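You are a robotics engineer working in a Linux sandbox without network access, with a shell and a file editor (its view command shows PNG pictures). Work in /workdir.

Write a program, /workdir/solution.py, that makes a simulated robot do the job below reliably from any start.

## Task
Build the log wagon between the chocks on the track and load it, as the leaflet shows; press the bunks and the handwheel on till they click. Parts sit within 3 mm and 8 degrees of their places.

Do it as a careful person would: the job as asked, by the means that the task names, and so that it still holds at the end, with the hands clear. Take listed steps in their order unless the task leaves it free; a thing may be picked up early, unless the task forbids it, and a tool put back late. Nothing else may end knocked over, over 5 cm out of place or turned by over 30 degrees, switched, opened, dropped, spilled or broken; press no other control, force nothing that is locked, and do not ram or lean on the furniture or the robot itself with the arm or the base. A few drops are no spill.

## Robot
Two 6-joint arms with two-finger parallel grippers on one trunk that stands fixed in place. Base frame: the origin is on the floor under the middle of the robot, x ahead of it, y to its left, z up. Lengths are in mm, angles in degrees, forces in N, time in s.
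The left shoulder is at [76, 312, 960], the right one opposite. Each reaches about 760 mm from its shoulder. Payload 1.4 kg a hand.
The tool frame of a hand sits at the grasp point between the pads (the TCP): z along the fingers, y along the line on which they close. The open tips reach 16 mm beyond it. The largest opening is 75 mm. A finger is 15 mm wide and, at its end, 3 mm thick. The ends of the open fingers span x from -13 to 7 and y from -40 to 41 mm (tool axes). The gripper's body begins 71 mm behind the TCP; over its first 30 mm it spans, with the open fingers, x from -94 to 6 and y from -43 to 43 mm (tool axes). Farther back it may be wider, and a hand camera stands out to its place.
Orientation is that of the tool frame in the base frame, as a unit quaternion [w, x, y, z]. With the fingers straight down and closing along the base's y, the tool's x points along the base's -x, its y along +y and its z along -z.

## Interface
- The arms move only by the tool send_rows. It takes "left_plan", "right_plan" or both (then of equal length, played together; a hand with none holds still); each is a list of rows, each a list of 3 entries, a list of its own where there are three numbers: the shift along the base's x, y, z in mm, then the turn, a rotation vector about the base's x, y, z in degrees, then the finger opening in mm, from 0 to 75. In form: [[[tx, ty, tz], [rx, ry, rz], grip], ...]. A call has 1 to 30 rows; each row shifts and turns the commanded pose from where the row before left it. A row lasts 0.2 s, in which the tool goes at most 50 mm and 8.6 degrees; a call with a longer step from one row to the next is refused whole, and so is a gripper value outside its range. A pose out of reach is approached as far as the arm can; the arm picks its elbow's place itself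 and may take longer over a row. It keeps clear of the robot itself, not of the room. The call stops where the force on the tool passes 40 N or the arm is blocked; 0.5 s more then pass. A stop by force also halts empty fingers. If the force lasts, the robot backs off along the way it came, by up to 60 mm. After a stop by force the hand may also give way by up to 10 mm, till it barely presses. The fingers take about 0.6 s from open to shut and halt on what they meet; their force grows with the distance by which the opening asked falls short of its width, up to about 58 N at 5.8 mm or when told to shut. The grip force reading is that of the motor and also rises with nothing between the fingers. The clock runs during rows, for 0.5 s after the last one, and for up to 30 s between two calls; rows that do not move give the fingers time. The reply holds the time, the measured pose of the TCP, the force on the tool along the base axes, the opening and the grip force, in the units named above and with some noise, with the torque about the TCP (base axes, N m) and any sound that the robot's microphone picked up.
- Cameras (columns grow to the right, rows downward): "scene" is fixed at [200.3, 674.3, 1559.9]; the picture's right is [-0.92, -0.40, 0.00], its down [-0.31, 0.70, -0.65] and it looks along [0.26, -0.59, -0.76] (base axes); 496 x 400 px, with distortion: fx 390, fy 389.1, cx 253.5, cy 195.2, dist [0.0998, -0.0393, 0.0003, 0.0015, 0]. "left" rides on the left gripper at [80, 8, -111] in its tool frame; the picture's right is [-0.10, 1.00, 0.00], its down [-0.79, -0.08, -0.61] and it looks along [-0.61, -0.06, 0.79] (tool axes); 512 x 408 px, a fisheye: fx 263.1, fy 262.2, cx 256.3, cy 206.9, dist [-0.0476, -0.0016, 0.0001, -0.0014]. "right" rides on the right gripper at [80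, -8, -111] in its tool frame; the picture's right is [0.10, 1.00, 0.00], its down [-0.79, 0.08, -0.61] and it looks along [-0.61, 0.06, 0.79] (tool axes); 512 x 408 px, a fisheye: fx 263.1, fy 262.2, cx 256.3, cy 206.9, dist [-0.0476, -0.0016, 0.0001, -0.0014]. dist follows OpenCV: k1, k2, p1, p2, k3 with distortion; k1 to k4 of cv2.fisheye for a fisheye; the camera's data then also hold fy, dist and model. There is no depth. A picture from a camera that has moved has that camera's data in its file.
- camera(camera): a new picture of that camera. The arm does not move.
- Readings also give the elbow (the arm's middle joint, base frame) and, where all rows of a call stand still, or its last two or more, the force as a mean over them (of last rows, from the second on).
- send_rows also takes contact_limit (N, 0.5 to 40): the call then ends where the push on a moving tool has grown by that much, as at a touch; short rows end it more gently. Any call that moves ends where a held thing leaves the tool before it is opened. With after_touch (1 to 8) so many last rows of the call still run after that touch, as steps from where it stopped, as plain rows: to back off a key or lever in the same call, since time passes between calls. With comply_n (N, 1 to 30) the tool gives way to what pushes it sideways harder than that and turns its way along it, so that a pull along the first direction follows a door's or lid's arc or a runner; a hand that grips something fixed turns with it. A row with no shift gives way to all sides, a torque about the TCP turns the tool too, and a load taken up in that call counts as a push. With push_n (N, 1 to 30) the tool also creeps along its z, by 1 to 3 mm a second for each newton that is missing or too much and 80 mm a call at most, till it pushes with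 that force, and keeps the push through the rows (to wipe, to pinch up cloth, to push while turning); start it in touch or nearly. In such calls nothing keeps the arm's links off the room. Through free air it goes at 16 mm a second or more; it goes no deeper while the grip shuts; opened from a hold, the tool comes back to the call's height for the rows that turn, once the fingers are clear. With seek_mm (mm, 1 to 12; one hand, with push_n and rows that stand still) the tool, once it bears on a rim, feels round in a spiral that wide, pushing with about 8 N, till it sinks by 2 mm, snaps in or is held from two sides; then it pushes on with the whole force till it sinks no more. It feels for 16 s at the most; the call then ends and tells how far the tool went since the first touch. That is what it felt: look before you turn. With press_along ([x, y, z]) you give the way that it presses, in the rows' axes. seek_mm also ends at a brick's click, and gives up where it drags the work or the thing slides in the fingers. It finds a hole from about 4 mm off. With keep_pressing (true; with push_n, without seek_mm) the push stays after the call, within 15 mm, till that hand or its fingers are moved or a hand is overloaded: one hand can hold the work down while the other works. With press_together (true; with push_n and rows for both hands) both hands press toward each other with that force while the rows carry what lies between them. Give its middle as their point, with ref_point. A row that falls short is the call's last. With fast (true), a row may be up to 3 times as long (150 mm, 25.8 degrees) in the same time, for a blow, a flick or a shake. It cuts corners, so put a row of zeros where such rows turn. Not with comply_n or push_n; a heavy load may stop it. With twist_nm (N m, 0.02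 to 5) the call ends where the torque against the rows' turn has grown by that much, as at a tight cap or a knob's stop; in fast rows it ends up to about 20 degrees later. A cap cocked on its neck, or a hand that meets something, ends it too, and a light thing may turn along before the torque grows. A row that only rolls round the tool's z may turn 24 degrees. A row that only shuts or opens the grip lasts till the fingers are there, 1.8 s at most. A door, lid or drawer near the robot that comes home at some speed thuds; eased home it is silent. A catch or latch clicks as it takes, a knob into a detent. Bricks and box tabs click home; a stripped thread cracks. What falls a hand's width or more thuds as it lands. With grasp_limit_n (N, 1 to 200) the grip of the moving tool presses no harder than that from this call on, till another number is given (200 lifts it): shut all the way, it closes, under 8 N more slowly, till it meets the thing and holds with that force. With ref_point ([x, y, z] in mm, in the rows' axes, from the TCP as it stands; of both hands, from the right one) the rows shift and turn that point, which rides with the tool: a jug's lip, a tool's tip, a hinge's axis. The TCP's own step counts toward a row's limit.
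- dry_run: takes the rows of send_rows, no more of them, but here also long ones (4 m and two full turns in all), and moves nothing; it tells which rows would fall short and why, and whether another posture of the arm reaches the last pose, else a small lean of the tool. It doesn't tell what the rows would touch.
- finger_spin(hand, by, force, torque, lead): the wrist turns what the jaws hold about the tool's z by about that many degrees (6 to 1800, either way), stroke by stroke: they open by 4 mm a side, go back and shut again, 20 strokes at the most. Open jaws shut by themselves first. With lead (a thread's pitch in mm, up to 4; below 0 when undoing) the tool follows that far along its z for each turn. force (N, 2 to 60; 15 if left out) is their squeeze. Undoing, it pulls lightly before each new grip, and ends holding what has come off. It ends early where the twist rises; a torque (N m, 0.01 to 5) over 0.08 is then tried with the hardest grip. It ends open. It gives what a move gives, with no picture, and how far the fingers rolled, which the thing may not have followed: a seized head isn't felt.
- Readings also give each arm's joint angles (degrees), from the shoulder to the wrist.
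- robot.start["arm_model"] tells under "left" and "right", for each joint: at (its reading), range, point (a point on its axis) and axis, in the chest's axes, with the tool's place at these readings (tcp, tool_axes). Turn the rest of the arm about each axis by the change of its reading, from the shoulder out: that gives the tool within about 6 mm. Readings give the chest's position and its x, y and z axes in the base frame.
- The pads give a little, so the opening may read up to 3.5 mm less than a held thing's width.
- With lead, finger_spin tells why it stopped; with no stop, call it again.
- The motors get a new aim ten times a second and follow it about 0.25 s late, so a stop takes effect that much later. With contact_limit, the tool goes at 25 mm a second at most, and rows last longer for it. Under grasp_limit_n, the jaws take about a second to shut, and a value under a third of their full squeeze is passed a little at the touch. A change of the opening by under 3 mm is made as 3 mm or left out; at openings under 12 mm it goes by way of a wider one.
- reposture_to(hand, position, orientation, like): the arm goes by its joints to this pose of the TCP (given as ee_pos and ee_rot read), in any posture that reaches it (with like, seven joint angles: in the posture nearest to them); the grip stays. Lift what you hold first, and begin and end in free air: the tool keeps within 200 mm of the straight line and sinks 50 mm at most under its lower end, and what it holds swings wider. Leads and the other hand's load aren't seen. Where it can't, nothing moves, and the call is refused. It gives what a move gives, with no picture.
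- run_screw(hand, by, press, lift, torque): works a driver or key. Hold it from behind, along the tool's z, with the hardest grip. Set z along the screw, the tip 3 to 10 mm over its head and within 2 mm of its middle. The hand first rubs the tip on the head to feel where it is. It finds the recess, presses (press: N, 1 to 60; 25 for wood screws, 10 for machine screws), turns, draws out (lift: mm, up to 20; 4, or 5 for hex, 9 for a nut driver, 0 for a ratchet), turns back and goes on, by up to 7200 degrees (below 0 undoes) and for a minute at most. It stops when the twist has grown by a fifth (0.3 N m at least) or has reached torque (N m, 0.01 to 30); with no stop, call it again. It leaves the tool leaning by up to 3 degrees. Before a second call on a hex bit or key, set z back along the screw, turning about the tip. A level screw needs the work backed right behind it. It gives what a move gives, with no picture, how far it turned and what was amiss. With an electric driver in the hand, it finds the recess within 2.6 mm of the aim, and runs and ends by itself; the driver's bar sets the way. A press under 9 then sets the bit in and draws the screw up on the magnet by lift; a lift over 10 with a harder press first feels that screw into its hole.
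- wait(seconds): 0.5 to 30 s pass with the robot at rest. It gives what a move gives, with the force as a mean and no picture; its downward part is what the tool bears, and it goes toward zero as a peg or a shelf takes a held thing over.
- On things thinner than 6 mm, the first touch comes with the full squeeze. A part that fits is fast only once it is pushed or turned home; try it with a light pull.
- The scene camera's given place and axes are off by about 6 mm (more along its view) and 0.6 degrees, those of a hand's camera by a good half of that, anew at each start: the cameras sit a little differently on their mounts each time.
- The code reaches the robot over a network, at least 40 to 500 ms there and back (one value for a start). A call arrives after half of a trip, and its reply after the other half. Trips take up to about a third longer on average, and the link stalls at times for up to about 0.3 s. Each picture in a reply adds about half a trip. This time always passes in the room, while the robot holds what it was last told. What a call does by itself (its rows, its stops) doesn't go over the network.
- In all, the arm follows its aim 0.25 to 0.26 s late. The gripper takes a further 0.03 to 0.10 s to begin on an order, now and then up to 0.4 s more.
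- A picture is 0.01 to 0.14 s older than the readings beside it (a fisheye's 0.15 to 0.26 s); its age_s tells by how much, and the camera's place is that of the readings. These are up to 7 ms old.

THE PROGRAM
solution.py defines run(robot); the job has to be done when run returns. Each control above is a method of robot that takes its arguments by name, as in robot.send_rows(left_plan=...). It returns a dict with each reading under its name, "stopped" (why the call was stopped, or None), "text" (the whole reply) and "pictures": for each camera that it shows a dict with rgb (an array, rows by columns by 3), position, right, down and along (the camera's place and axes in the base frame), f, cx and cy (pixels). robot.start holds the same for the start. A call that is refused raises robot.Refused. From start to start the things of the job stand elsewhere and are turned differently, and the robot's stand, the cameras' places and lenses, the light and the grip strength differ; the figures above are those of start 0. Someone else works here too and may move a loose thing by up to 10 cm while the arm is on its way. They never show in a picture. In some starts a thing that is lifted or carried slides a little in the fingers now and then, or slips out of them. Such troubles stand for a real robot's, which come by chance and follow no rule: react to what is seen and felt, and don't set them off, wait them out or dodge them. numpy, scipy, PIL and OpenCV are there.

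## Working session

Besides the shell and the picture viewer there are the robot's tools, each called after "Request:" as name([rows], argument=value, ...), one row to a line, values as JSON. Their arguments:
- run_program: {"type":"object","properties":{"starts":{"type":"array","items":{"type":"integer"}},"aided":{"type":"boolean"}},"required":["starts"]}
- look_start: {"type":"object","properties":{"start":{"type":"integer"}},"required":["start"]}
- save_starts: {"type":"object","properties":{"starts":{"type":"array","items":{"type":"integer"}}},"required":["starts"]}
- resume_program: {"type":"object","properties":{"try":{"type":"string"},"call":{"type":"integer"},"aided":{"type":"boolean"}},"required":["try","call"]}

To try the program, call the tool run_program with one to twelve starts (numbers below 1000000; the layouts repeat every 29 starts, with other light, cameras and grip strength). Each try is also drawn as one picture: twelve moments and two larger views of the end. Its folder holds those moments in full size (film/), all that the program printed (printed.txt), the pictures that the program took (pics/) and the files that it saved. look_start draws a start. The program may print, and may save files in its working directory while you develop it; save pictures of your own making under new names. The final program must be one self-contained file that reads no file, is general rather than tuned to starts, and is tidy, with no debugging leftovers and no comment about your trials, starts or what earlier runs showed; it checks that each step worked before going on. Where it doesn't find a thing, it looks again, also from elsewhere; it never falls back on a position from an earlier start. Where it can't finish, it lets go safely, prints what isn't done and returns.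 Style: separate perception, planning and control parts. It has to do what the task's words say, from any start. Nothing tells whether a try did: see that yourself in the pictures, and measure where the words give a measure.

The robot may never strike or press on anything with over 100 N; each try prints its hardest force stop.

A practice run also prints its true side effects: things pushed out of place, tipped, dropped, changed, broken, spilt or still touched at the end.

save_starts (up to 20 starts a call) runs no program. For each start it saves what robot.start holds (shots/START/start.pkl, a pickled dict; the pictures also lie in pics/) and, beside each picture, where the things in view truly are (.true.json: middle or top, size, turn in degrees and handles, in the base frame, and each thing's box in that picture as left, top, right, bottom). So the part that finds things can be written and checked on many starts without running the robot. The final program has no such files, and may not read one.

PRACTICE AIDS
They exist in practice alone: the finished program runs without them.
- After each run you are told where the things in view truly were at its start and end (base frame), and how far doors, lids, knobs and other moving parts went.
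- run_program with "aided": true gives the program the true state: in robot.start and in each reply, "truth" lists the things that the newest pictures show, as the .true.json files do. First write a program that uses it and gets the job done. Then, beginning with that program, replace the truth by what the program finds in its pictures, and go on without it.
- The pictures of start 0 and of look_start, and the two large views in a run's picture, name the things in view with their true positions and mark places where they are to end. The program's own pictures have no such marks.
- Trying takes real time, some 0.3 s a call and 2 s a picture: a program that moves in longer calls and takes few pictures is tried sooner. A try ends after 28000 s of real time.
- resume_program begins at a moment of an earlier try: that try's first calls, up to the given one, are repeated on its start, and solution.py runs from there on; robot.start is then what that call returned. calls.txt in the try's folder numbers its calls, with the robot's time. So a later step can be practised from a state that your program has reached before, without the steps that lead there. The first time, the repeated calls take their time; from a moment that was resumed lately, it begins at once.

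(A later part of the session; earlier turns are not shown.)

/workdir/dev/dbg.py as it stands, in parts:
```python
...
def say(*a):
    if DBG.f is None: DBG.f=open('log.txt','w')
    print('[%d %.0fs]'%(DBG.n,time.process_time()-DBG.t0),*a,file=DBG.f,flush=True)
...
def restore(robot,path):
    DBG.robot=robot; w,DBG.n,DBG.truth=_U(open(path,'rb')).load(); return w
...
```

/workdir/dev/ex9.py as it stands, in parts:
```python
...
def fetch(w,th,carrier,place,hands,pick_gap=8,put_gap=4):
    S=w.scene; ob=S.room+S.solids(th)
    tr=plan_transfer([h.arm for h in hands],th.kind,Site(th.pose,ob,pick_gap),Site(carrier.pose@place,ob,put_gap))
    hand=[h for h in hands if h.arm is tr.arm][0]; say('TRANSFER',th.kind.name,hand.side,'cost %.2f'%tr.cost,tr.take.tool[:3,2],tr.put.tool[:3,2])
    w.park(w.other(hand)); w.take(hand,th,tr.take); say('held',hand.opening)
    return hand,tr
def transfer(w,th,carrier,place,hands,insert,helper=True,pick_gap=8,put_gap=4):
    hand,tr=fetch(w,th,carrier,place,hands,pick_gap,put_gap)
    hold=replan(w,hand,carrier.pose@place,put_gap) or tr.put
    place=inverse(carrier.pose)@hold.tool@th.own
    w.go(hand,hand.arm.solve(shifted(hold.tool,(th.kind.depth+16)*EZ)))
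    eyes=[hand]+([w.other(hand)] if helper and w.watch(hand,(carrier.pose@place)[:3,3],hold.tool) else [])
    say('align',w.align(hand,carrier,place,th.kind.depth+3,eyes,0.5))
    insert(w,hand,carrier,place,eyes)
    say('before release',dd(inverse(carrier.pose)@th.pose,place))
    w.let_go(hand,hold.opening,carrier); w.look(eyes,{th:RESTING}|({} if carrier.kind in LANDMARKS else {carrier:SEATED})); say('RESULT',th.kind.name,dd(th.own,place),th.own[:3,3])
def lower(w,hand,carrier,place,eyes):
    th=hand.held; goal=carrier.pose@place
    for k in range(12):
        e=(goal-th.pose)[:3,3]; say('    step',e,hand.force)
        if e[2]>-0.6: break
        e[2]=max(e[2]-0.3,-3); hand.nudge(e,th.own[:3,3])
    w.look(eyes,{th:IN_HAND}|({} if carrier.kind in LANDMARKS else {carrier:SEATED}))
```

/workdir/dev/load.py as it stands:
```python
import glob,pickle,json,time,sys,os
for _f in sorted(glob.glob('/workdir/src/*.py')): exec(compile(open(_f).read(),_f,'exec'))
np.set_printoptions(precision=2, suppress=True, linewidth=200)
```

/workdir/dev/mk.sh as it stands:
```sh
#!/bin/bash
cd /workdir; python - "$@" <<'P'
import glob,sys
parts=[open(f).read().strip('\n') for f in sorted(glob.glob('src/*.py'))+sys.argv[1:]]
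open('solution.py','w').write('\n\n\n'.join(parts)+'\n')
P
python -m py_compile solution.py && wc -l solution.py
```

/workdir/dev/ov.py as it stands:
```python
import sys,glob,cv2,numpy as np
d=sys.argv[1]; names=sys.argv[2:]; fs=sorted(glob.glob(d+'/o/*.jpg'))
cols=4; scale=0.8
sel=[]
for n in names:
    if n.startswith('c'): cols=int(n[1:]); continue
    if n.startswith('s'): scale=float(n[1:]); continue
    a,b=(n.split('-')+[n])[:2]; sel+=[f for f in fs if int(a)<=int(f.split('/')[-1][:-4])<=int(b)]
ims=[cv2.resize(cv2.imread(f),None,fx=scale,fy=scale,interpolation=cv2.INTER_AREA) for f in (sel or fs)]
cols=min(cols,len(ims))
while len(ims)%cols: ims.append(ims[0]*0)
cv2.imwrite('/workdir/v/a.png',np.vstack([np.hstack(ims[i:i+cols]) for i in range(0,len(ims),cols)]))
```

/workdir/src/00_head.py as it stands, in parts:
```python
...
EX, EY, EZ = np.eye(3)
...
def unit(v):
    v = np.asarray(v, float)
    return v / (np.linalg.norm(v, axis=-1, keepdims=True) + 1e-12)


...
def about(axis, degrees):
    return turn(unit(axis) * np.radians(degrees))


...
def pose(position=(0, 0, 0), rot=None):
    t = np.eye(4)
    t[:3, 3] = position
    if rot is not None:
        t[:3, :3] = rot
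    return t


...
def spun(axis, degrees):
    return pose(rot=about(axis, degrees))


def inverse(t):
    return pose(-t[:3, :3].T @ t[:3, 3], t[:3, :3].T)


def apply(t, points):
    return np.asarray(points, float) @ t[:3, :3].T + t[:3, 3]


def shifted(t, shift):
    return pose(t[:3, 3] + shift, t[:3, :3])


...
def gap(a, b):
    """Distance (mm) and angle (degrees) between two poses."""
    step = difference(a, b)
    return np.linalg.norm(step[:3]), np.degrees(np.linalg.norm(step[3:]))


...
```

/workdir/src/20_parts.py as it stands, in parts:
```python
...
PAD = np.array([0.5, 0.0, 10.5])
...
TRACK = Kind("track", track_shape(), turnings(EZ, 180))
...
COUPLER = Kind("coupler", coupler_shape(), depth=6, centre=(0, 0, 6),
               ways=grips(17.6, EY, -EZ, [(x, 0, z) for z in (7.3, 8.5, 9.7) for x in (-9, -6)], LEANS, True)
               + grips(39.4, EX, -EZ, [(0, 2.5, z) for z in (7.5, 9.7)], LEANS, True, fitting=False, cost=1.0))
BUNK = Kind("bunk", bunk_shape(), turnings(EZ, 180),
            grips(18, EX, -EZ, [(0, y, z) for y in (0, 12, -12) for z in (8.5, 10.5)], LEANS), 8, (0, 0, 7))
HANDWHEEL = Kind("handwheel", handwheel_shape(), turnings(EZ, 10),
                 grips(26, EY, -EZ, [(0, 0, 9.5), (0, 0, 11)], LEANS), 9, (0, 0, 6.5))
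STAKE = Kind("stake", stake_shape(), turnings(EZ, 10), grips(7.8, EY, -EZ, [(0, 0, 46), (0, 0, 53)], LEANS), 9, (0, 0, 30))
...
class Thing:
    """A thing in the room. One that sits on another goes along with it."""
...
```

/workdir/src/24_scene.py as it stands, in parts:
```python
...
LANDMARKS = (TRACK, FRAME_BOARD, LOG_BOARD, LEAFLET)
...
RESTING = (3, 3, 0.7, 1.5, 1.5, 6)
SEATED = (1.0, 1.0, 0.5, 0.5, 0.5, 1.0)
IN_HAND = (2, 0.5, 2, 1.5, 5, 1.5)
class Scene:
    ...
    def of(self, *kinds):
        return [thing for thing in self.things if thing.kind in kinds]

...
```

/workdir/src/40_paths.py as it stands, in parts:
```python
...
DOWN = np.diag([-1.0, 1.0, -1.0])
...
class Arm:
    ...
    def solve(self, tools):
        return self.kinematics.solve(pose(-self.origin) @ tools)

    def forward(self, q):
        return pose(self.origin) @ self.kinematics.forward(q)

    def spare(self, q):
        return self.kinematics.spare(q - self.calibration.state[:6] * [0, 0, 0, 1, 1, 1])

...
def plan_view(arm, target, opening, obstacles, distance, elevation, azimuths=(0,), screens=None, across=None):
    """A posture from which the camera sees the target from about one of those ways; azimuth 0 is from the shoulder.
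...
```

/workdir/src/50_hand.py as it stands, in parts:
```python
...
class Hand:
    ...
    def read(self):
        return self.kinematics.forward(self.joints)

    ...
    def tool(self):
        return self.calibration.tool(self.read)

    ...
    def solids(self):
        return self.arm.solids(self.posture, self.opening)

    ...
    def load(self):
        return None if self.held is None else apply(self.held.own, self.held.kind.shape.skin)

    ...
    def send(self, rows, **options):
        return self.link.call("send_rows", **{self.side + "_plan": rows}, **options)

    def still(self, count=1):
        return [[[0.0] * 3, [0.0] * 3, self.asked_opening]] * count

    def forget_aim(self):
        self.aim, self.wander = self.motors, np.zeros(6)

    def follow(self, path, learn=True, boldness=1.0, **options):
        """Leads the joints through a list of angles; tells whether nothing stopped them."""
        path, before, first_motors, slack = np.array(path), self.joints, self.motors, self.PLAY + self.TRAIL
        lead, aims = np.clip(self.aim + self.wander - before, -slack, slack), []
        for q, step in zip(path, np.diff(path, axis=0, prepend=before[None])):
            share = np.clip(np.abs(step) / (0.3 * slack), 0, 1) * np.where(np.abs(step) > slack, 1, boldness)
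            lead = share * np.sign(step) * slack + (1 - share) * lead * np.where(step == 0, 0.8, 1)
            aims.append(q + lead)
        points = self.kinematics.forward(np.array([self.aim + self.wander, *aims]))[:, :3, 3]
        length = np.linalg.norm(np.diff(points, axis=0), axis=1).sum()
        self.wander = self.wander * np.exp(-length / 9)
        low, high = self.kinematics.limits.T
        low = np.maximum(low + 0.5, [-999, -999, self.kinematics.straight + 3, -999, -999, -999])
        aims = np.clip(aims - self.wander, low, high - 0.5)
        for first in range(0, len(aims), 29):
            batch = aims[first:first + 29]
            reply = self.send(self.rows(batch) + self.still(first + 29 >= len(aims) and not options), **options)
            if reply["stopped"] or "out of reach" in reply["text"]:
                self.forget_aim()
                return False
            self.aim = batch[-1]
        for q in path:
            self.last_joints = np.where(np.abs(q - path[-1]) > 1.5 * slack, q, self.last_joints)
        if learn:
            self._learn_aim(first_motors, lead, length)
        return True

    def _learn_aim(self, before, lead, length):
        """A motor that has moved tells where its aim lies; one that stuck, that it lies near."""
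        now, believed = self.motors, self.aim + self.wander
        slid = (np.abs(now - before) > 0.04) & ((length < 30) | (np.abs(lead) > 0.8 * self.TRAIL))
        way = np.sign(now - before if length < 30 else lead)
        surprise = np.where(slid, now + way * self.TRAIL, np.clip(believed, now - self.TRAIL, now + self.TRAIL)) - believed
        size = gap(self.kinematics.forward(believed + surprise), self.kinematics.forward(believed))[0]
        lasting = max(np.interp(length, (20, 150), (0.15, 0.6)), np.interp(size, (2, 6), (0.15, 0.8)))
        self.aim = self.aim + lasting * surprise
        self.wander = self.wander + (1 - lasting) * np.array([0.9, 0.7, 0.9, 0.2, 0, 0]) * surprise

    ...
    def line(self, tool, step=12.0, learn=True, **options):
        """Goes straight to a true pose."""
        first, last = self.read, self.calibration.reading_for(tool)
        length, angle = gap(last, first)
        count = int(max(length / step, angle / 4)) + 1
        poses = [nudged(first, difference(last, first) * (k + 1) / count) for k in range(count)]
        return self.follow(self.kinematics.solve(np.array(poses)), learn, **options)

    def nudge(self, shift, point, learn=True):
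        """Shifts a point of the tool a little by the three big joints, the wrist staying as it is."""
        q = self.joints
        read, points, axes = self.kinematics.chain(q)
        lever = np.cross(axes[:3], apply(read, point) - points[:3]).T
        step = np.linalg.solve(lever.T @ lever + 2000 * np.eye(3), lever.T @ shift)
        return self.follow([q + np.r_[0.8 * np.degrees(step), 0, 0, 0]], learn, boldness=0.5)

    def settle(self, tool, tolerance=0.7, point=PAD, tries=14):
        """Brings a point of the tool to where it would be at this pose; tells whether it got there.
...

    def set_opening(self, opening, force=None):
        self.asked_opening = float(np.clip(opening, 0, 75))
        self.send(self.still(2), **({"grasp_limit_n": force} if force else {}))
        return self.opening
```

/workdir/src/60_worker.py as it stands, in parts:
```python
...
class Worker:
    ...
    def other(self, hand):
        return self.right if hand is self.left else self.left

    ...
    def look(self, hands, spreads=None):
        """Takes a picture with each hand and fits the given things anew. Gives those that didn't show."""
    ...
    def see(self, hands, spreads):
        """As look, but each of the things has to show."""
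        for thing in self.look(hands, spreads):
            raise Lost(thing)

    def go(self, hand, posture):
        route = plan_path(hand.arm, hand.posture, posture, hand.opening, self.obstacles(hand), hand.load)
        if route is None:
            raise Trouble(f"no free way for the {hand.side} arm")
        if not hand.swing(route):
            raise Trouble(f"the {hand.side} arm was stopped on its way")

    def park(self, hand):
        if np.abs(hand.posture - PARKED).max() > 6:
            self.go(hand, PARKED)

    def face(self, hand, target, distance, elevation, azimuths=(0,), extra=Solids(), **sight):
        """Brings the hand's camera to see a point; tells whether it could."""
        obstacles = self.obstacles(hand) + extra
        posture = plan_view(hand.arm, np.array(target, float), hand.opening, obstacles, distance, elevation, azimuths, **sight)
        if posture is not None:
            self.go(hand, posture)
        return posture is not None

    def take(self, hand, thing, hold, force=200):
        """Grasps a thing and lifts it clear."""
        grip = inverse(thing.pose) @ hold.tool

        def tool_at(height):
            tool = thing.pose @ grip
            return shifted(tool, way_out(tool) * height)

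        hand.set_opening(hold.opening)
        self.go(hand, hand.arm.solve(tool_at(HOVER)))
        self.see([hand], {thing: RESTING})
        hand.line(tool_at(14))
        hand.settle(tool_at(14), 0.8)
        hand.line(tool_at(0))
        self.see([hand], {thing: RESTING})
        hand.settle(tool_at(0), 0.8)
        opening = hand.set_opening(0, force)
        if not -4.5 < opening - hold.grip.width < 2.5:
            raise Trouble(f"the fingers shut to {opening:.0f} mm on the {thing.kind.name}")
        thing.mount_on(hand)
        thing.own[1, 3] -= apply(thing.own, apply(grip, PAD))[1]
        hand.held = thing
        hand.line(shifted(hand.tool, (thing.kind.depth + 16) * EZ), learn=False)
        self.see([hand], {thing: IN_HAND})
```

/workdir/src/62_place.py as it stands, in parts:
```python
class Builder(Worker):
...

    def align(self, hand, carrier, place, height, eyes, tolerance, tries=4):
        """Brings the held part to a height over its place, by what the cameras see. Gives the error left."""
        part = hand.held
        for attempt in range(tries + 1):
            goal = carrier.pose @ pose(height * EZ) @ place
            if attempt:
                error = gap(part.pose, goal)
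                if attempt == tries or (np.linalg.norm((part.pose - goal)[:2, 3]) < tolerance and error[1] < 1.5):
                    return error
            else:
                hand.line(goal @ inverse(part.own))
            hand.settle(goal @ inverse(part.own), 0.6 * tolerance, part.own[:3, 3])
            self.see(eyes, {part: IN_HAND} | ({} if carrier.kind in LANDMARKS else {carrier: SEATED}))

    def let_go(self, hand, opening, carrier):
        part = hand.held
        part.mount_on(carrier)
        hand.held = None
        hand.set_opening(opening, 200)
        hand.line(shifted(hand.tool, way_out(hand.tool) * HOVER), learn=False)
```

```bash
cd /workdir && python - <<'E'
def sub(f,a,b):
    s=open(f).read(); assert a in s,(f,a); open(f,'w').write(s.replace(a,b))
f='src/50_hand.py'
sub(f,"def follow(self, path, learn=True, boldness=1.0, **options)","def follow(self, path, learn=True, **options)")
sub(f," * np.where(np.abs(step) > slack, 1, boldness)","")
sub(f,"lead = share * np.sign(step) * slack + (1 - share) * lead * np.where(step == 0, 0.8, 1)","lead = share * np.sign(step) * slack + (1 - share) * lead")
sub(f,"np.array([0.9, 0.7, 0.9, 0.2, 0, 0])","np.array([0.6, 0.3, 0.6, 0.1, 0, 0])")
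s=open(f).read()
a=s.index('    def nudge(self'); b=s.index('    def set_opening')
s=s[:a]+'''    def shift(self, step, rows=1):
        """Shifts the commanded pose, with no lead."""
        reply = self.send([[(np.array(step) / rows).tolist(), [0.0] * 3, self.asked_opening]] * rows + self.still())
        self.aim = self.kinematics.solve(shifted(self.kinematics.forward(self.aim), step))
        if reply["stopped"]:
            self.forget_aim()

    def steer(self, aside):
        """A small step of the command that takes a point of the tool towards a level shift."""
        out = (self.tool[:3, 3] - self.arm.base) * [1, 1, 0]
        sweep = np.radians(np.cross(self.kinematics.axes[0], out))
        swing = aside @ unit(sweep)
        idle = np.sign(swing) * self.PLAY[0] - (self.motors - self.joints)[0]
        return 0.45 * aside / max(np.linalg.norm(aside) / 2.5, 1) + 0.6 * idle * sweep * (abs(swing) > 0.35)

    def glide(self, point, goal, pace=1.0, push=4.0):
        """Comes down steadily until a point of the tool is at the goal's height, steering it to the goal.

        Gives the height left, if the hand is held up though it is led lower by push."""
        led = height = (apply(self.tool, point) - goal)[2]
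        while height > 0.3 and height - led < push:
            step = min(pace, height + 0.3)
            self.shift(self.steer((goal - apply(self.tool, point)) * [1, 1, 0]) - step * EZ)
            height = (apply(self.tool, point) - goal)[2]
            led = min(led - step + 0.08, height)
        return height

'''+s[b:]
open(f,'w').write(s)
f='src/60_worker.py'
sub(f,'''        hand.line(tool_at(14))
        hand.settle(tool_at(14), 0.8)
        hand.line(tool_at(0))
        self.see([hand], {thing: RESTING})
        hand.settle(tool_at(0), 0.8)
''','''        hand.line(tool_at(16), 4)
        hand.line(tool_at(5), 3)
        self.see([hand], {thing: RESTING})
        hand.glide(PAD, apply(tool_at(0), PAD), 1.5)
''')
f='src/62_place.py'
s=open(f).read()
a=s.index('    def align(self'); b=s.index('    def let_go')
s=s[:a]+'''    def align(self, hand, carrier, place, height, eyes, tolerance, tries=4):
        """Brings the held part down to a height over its place, by what the cameras see. Gives the error left."""
        part = hand.held
        watched = {part: IN_HAND} | ({} if carrier.kind in LANDMARKS else {carrier: SEATED})

        def over(lift):
            return carrier.pose @ pose((height + lift) * EZ) @ place

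        for attempt in range(tries):
            self.see(eyes, watched) if attempt == 0 else hand.line(over(16) @ inverse(part.own), 4)
            hand.line(over(6) @ inverse(part.own), 2.5)
            self.see(eyes, watched)
            hand.glide(part.own[:3, 3], over(0)[:3, 3])
            error = np.linalg.norm((part.pose - over(0))[:2, 3]), gap(part.pose, over(0))[1]
            if error[0] < tolerance and error[1] < 1.5:
                break
        return error

'''+s[b:]
open(f,'w').write(s)
f='dev/ex9.py'
s=open(f).read()
s=s[:s.index('def lower')]+'''def lower(w,hand,carrier,place,eyes):
    th=hand.held; say('   left',hand.glide(th.own[:3,3],(carrier.pose@place)[:3,3]-0.5*EZ,1.3),hand.force)
    w.look(eyes,{th:IN_HAND}|({} if carrier.kind in LANDMARKS else {carrier:SEATED}))
'''
s=s.replace("th.kind.depth+16)","th.kind.depth+20)").replace("th.kind.depth+3,eyes,0.5","th.kind.depth+1,eyes,0.8")
open(f,'w').write(s)
E
cat > /tmp/t1.py <<'E'
exec(open('/workdir/dev/load.py').read())
exec(open('/workdir/dev/dbg.py').read())
w=restore(None,'runs/015_start4/cp_frame.pkl'); S=w.scene; L,R=w.hands
for A,B,s in((L,R,1),(R,L,-1)):
  for P in((400,40*s,930),(430,20*s,960),(380,20*s,980)):
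    for yaw,lean in((-70,75),(-80,70),(-60,80)):
        T=pose(P,about(EZ,yaw*s)@about(EY,-lean)@DOWN); q=A.arm.solve(T); c=apply(T,(0,0,18))
        v=plan_view(B.arm,c,75,A.arm.solids(q,20)+S.room,120,15,(40*s,))
        e=None if v is None else (B.arm.forward(v)@B.arm.mount)[:3,3]-c
        print(s,P,yaw,lean,q,A.arm.spare(q),None if v is None else (np.linalg.norm(e),unit(e)@T[:3,2]))
E
python /tmp/t1.py
```

```text
1 (400, 40, 930) -70 75 [ 22.21   8.09 139.46 -35.8   44.31 -15.93] 24.68058924256215 (np.float64(143.97813413527723), np.float64(0.8598242776631299))
1 (400, 40, 930) -80 70 [ 20.68  10.11 128.7  -13.28  36.06 -29.99] 16.43859689814164 (np.float64(143.98371862141448), np.float64(0.7821907995323306))
1 (400, 40, 930) -60 80 [ 25.2    8.41 147.64 -53.94  55.79  -6.89] 27.355234816688437 (np.float64(143.9778727942173), np.float64(0.865803105893535))
1 (430, 20, 960) -70 75 [ 23.41  10.25 128.18 -27.13  45.42 -15.31] 25.796423130921227 (np.float64(143.97726206224766), np.float64(0.8496207131474952))
1 (430, 20, 960) -80 70 [ 21.94  13.5  116.78  -5.74  37.1  -28.77] 17.47487028792689 (np.float64(143.98251600427912), np.float64(0.8466040432998384))
1 (430, 20, 960) -60 80 [ 26.16   9.05 136.86 -43.93  56.72  -6.65] 37.093679241401475 (np.float64(143.97699330500683), np.float64(0.8437470347868659))
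1 (380, 20, 980) -70 75 [ 27.23  -1.75 136.3  -24.49  48.99 -13.47] 29.370049838859416 (np.float64(143.98078217004326), np.float64(0.8596328974897646))
1 (380, 20, 980) -80 70 [ 25.26   2.01 125.66  -5.43  39.87 -25.83] 20.247355104569635 (np.float64(143.98577201567298), np.float64(0.7817953831597045))
1 (380, 20, 980) -60 80 [ 30.72  -3.55 144.58 -39.61  61.19  -5.56] 30.42094334518194 (np.float64(143.9805189981351), np.float64(0.8652683993162463))
-1 (400, -40, 930) -70 75 [ 23.1    9.95 137.95 -36.5   45.17 -15.45] 25.281223067380488 (np.float64(144.02371574196), np.float64(0.8592254271862824))
-1 (400, -40, 930) -80 70 [ 21.53  11.83 127.33 -14.34  36.8  -29.11] 16.909215650325045 (np.float64(144.01941776920046), np.float64(0.7809940556895273))
-1 (400, -40, 930) -60 80 [ 26.08  10.33 146.   -54.34  56.69  -6.66] 28.997391275427475 (np.float64(144.02385508503252), np.float64(0.8644823371714775))
-1 (430, -20, 960) -70 75 [ 24.18  12.03 126.62 -27.63  46.18 -14.9 ] 26.287679747574963 (np.float64(144.0241882796168), np.float64(0.8485112435729042))
-1 (430, -20, 960) -80 70 [ 22.69  15.18 115.3   -6.52  37.75 -28.03] 17.863200815042894 (np.float64(144.01974775680821), np.float64(0.7593890724931159))
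-1 (430, -20, 960) -60 80 [ 26.91  10.91 135.2  -44.24  57.5   -6.45] 37.607711547599216 (np.float64(144.02433152307478), np.float64(0.8417275111406252))
-1 (380, -20, 980) -70 75 [ 28.02   0.27 134.92 -25.38  49.78 -13.1 ] 29.886655005047764 (np.float64(144.02230576116972), np.float64(0.8589841229709695))
-1 (380, -20, 980) -80 70 [ 26.04   3.85 124.37  -6.5   40.57 -25.15] 20.679318482113125 (np.float64(144.0184205810593), np.float64(0.7805007494648294))
-1 (380, -20, 980) -60 80 [ 31.46  -1.34 143.11 -40.43  61.96  -5.39] 31.889816157032243 (np.float64(144.0224462992253), np.float64(0.8638441736085626))
```

```bash
cd /workdir && cat >> dev/dbg.py <<'E'
_restore=restore
def restore(robot,path):
    w=_restore(robot,path)
    for h in w.hands:
        if not hasattr(h,'wander'): h.wander=np.zeros(6); h.last_joints=h.motors
    return w
E
cat > /tmp/main.py <<'E'
def run(robot):
    w=restore(robot,'/workdir/runs/015_start4/cp_frame.pkl'); S=w.scene; L,R=w.hands; w.link.reading=robot.start
    import shutil; shutil.copy('/workdir/runs/015_start4/lens.pkl','.')
    try:
        for b in S.of(BUNK):
            if b.pose[2,2]<0: b.pose=b.pose@pose((0,0,14),about(EY,180))
        for th,A,s in((S.of(COUPLER)[0],L,1),(S.of(STAKE)[2],L,1),(S.of(HANDWHEEL)[0],L,1),(S.of(BUNK)[0],R,-1)):
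            B=w.other(A); home=th.pose; say(th.kind.name,home)
            hand,tr=fetch(w,th,Thing(TRACK,np.eye(4)),home,[A],8,8)
            for yaw,lean,spin in((-70,75,0),(-70,75,70),(-30,60,0)):
                T=pose((420,20*s,960),about(EZ,yaw*s)@about(EY,-lean)@DOWN)@spun(EZ,spin); w.go(A,A.arm.solve(T))
                if yaw==-70 and spin==0: w.face(B,th.centre,105,15,(40*s,))
                w.look([A,B],{th:IN_HAND})
            w.park(B); w.go(A,A.arm.solve(shifted(home@inverse(th.own),40*EZ))); w.align(A,Thing(TRACK,np.eye(4)),home,th.kind.depth+1,[A],0.8); A.glide(th.own[:3,3],home[:3,3]); w.let_go(A,tr.take.opening,None); w.look([A],{th:RESTING})
    except Exception: say(traceback.format_exc())
E
dev/mk.sh dev/dbg.py dev/surv.py dev/ex9.py /tmp/main.py
```

```text
1971 solution.py
```

Request:
resume_program(try="015_start4", call=236)

```text
start 4: the program ran to its end; ended at 404 s after 24 calls; force stops 0; side effects: wa coupler is still touched; picture: runs/022_start4/film.png
truly, at the start (base frame, mm): wheelset middle [292.0, -56.0, 764.0], turned 33.0 degrees; wheelset middle [310.0, -160.0, 768.0], turned -88.0 degrees; wagon frame middle [401.0, 402.0, 785.0], turned -5.0 degrees; knuckle coupler middle [426.0, 312.0, 756.0], turned -95.0 degrees; knuckle coupler middle [490.0, 286.0, 756.0], turned -42.0 degrees; stake middle [272.0, 325.0, 783.0], turned -95.0 degrees; stake middle [309.0, 321.0, 783.0], turned -95.0 degrees; stake middle [346.0, 318.0, 783.0], turned -95.0 degrees; stake middle [383.0, 315.0, 783.0], turned -95.0 degrees; log middle [506.0, -169.0, 765.0], turned -88.0 degrees; log middle [450.0, -170.0, 765.0], turned -88.0 degrees; log middle [394.0, -172.0, 765.0], turned -88.0 degrees; log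 bunk middle [272.0, -230.0, 757.0], turned 98.0 degrees; log bunk middle [313.0, -292.0, 755.0], turned 78.0 degrees; brake handwheel middle [627.0, 332.0, 748.0], turned -155.0 degrees; chocked track middle [435.0, 100.0, 758.0], turned -90.0 degrees
truly, at the end (base frame, mm): wheelset middle [435.0, 152.0, 784.0], turned -90.0 degrees; wheelset middle [435.0, 48.0, 784.0], turned -90.0 degrees; wagon frame middle [436.0, 100.0, 810.0], turned -90.0 degrees; knuckle coupler middle [426.0, 312.0, 756.0], turned -95.0 degrees; knuckle coupler middle [453.0, 16.0, 965.0], turned -29.0 degrees; stake middle [272.0, 325.0, 783.0], turned -95.0 degrees; stake middle [309.0, 321.0, 783.0], turned -95.0 degrees; stake middle [346.0, 318.0, 783.0], turned -95.0 degrees; stake middle [383.0, 315.0, 783.0], turned -95.0 degrees; log middle [506.0, -169.0, 765.0], turned -88.0 degrees; log middle [450.0, -170.0, 765.0], turned -88.0 degrees; log middle [394.0, -172.0, 765.0], turned -88.0 degrees; log bunk middle [272.0, -230.0, 757.0], turned 98.0 degrees; log bunk middle [313.0, -292.0, 755.0], turned 78.0 degrees; brake handwheel middle [627.0, 332.0, 748.0], turned -155.0 degrees; chocked track middle [435.0, 100.0, 758.0], turned -90.0 degrees
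```

```bash
cd /workdir && cat runs/022_start4/log.txt | cut -c1-170; ls runs/022_start4/*/ | head -40; python dev/ov.py runs/022_start4 s0.6 c5
```

```text
[236 0s] coupler [[  0.76   0.65  -0.   475.89]
 [ -0.65   0.76  -0.01 283.09]
 [ -0.     0.01   1.   749.97]
 [  0.     0.     0.     1.  ]]
[236 0s] TRANSFER coupler left cost 0.63 [ 0.    0.01 -1.  ] [ 0.    0.01 -1.  ]
[240 2s]   look 240 left share 0.97 innov [ 0.6   0.46  1.86 -0.14 -0.12  0.31] doubt 0.22
[240 2s]       coupler 0.71/126 own moved [-0.02  0.22  0.17 -0.64  0.63 -0.64] at [475.87 283.32 750.14]
[243 2s]   look 243 left share 0.97 innov [-0.24 -0.93 -0.23  0.05  0.11 -0.19] doubt 0.20
[243 2s]       coupler 0.69/127 own moved [-0.27  0.23  0.08  0.08  0.49 -0.25] at [475.6  283.54 750.22]
[249 3s]   look 249 left share 0.98 innov [ 0.4  -0.86 -0.64 -0.09 -0.13 -0.07] doubt 0.20
[249 3s]       coupler 0.68/102 own moved [-1.67 -0.08  2.78 -0.23 -2.06  0.42] at [476.17 282.37 768.38]
[249 3s] held 17.2
[253 4s]   look 252 left share 0.00 innov [-1.39 -0.34 -1.45  0.65 -0.14 -0.26] doubt 1.02
[253 4s]   look 253 right share 0.87 innov [-0.21 -0.12  0.81 -0.03 -0.39  0.23] doubt 0.74
[253 4s]       coupler 0.61/101 0.63/148 own moved [ 1.37  0.34 -2.13 -0.81  2.58 -0.56] at [423.9   -1.22 963.93]
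[256 4s]   look 255 left share 0.95 innov [ 0.54  0.28  1.29  0.21 -0.29  0.12] doubt 0.47
[256 4s]   look 256 right share 0.87 innov [ 0.57 -0.29  0.56 -0.    0.14 -0.  ] doubt 0.59
[256 4s]       coupler 0.62/98 0.60/137 own moved [-1.42 -0.37  2.04  0.59 -0.66  0.52] at [420.34  -3.21 957.68]
[259 5s]   look 258 left share 0.00 innov [ 1.17  0.63 -0.68  0.27 -0.29  0.29] doubt 1.26
[259 5s]   look 259 right share 0.87 innov [ 1.8  -1.24 -0.7  -0.32 -0.34 -0.47] doubt 0.62
[259 5s]       coupler 0.62/101 0.56/96 own moved [ 1.78  0.45 -2.34 -1.    0.64 -0.38] at [444.11  12.25 960.36]
[260 5s] Traceback (most recent call last):
  File "solution.py", line 1502, in call
    reply = getattr(self.robot, name)(**arguments)
           ~~~~~~~~~~~~^^
Refused: row 1 steps farther than a row can; nothing moved

The above exception was the direct cause of the following exception:

Traceback (most recent call last):
  File "solution.py", line 1970, in run
    w.park(B); w.go(A,A.arm.solve(shifted(home@inverse(th.own),40*EZ))); w.align(A,Thing(TRACK,np.eye(4)),home,th.kind.depth+1,[A],0.8); A.glide(th.own[:3,3],home[:3,3]);
    ~~~~~~^^^
  File "solution.py", line 1767, in park
    self.go(hand, PARKED)
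    ~~~~~~~^^^^^^^^^^^^^^
  File "solution.py", line 1762, in go
    if not hand.swing(route):
           ~~~~~~~~~~^^^^^^^
  File "solution.py", line 1644, in swing
    return not path or self.follow(np.array(path) + np.linspace(error, final, len(path) + 1)[1:])
                       ~~~~~~~~~~~^^^^^^^^^^^^^^^^^^^^^^^^^^^^^^^^^^^^^^^^^^^^^^^^^^^^^^^^^^^^^^^
  File "solution.py", line 1604, in follow
    reply = self.send(self.rows(batch) + self.still(first + 29 >= len(aims) and not options), **options)
  File "solution.py", line 1580, in send
    return self.link.call("send_rows", **{self.side + "_plan": rows}, **options)
           ~~~~~~~~~~~~~~^^^^^^^^^^^^^^^^^^^^^^^^^^^^^^^^^^^^^^^^^^^^^^^^^^^^^^^
  File "solution.py", line 1850, in call
    r=_call(self,name,**a)
  File "solution.py", line 1504, in call
    raise Trouble(f"{name} was refused: {refusal}") from refusal
<run_path>.Trouble: send_rows was refused: row 1 steps farther than a row can; nothing moved

runs/022_start4/film/:
00_0s.png
01_18s.png
02_48s.png
03_68s.png
04_100s.png
05_129s.png
06_154s.png
07_198s.png
08_235s.png
09_277s.png
10_348s.png
11_404s.png

runs/022_start4/o/:
240.jpg
243.jpg
249.jpg
252.jpg
253.jpg
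255.jpg
256.jpg
258.jpg
259.jpg

runs/022_start4/pics/:
271_right.json
271_right.png
276_left.json
276_left.png
279_left.json
279_left.png
285_left.json
285_left.png
289_left.json
289_left.png
290_right.json
290_right.png
292_left.json
292_left.png
```

View /workdir/v/a.png

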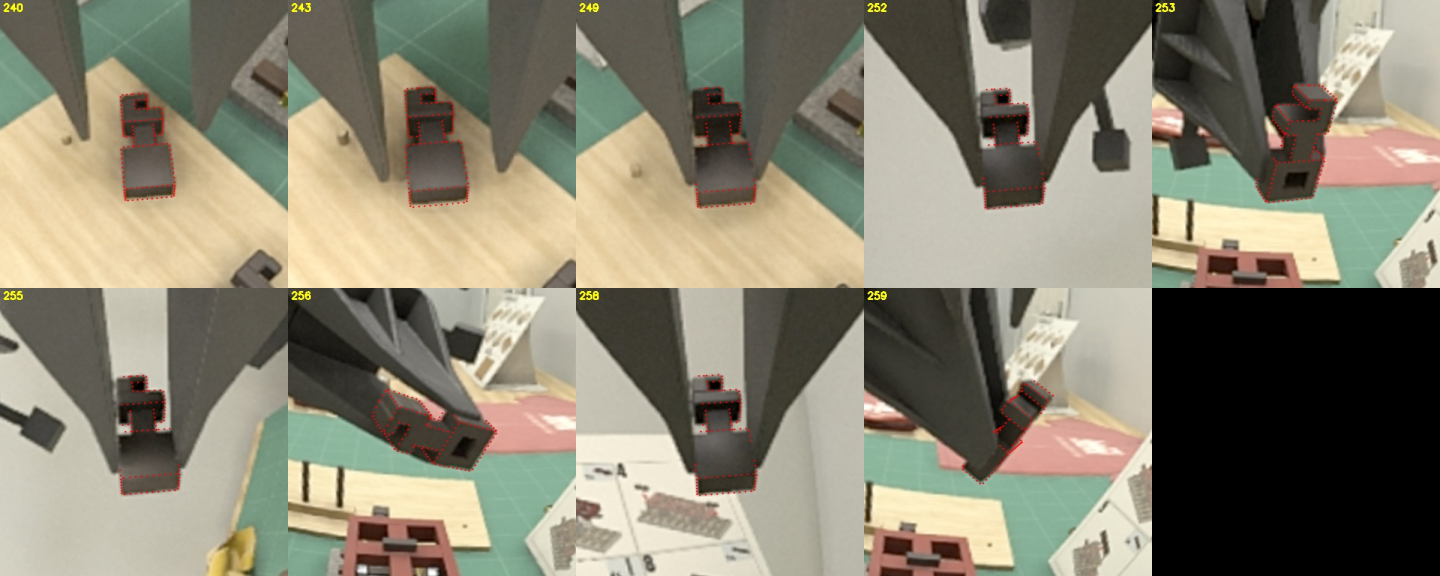

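```bash
cd /workdir; ls; wc -l src/* dev/*; cat /tmp/main.py; cat dev/mk.sh
```

```text
__pycache__
dev
pics
runs
shots
solution.py
src
start0
v
    99 src/00_head.py
   153 src/05_solids.py
   176 src/10_camera.py
    52 src/12_fingers.py
   145 src/15_fit.py
    57 src/16_register.py
   160 src/20_parts.py
   200 src/22_find.py
    47 src/24_scene.py
   144 src/30_arm.py
   158 src/40_paths.py
    78 src/42_grasps.py
   199 src/50_hand.py
   113 src/60_worker.py
    34 src/62_place.py
    18 dev/cam0.py
    38 dev/cols.py
    43 dev/data.py
    68 dev/dbg.py
     2 dev/ef.sh
    33 dev/evalfind.py
    26 dev/ex1.py
    20 dev/ex10.py
    20 dev/ex11.py
     8 dev/ex12.py
     9 dev/ex13.py
    17 dev/ex14.py
    21 dev/ex2.py
    36 dev/ex3.py
    22 dev/ex4.py
    47 dev/ex5.py
    33 dev/ex6.py
    29 dev/ex7.py
    11 dev/ex8.py
    22 dev/ex9.py
    77 dev/ex_base.py
    41 dev/fitarm.py
    27 dev/gt.py
    20 dev/ident.py
    29 dev/kin0.py
     3 dev/load.py
    69 dev/m_finger.py
    15 dev/m_frame.py
    40 dev/m_rest.py
     7 dev/mk.sh
     8 dev/mont.py
    12 dev/ov.py
     9 dev/poses007.pkl
    27 dev/reg.py
    20 dev/reg2.py
    40 dev/servosim.py
    23 dev/surv.py
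    54 dev/v7.py
  2859 total
def run(robot):
    w=restore(robot,'/workdir/runs/015_start4/cp_frame.pkl'); S=w.scene; L,R=w.hands; w.link.reading=robot.start
    import shutil; shutil.copy('/workdir/runs/015_start4/lens.pkl','.')
    try:
        for b in S.of(BUNK):
            if b.pose[2,2]<0: b.pose=b.pose@pose((0,0,14),about(EY,180))
        for th,A,s in((S.of(COUPLER)[0],L,1),(S.of(STAKE)[2],L,1),(S.of(HANDWHEEL)[0],L,1),(S.of(BUNK)[0],R,-1)):
            B=w.other(A); home=th.pose; say(th.kind.name,home)
            hand,tr=fetch(w,th,Thing(TRACK,np.eye(4)),home,[A],8,8)
            for yaw,lean,spin in((-70,75,0),(-70,75,70),(-30,60,0)):
                T=pose((420,20*s,960),about(EZ,yaw*s)@about(EY,-lean)@DOWN)@spun(EZ,spin); w.go(A,A.arm.solve(T))
                if yaw==-70 and spin==0: w.face(B,th.centre,105,15,(40*s,))
                w.look([A,B],{th:IN_HAND})
            w.park(B); w.go(A,A.arm.solve(shifted(home@inverse(th.own),40*EZ))); w.align(A,Thing(TRACK,np.eye(4)),home,th.kind.depth+1,[A],0.8); A.glide(th.own[:3,3],home[:3,3]); w.let_go(A,tr.take.opening,None); w.look([A],{th:RESTING})
    except Exception: say(traceback.format_exc())
#!/bin/bash
cd /workdir; python - "$@" <<'P'
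import glob,sys
parts=[open(f).read().strip('\n') for f in sorted(glob.glob('src/*.py'))+sys.argv[1:]]
open('solution.py','w').write('\n\n\n'.join(parts)+'\n')
P
python -m py_compile solution.py && wc -l solution.py
```

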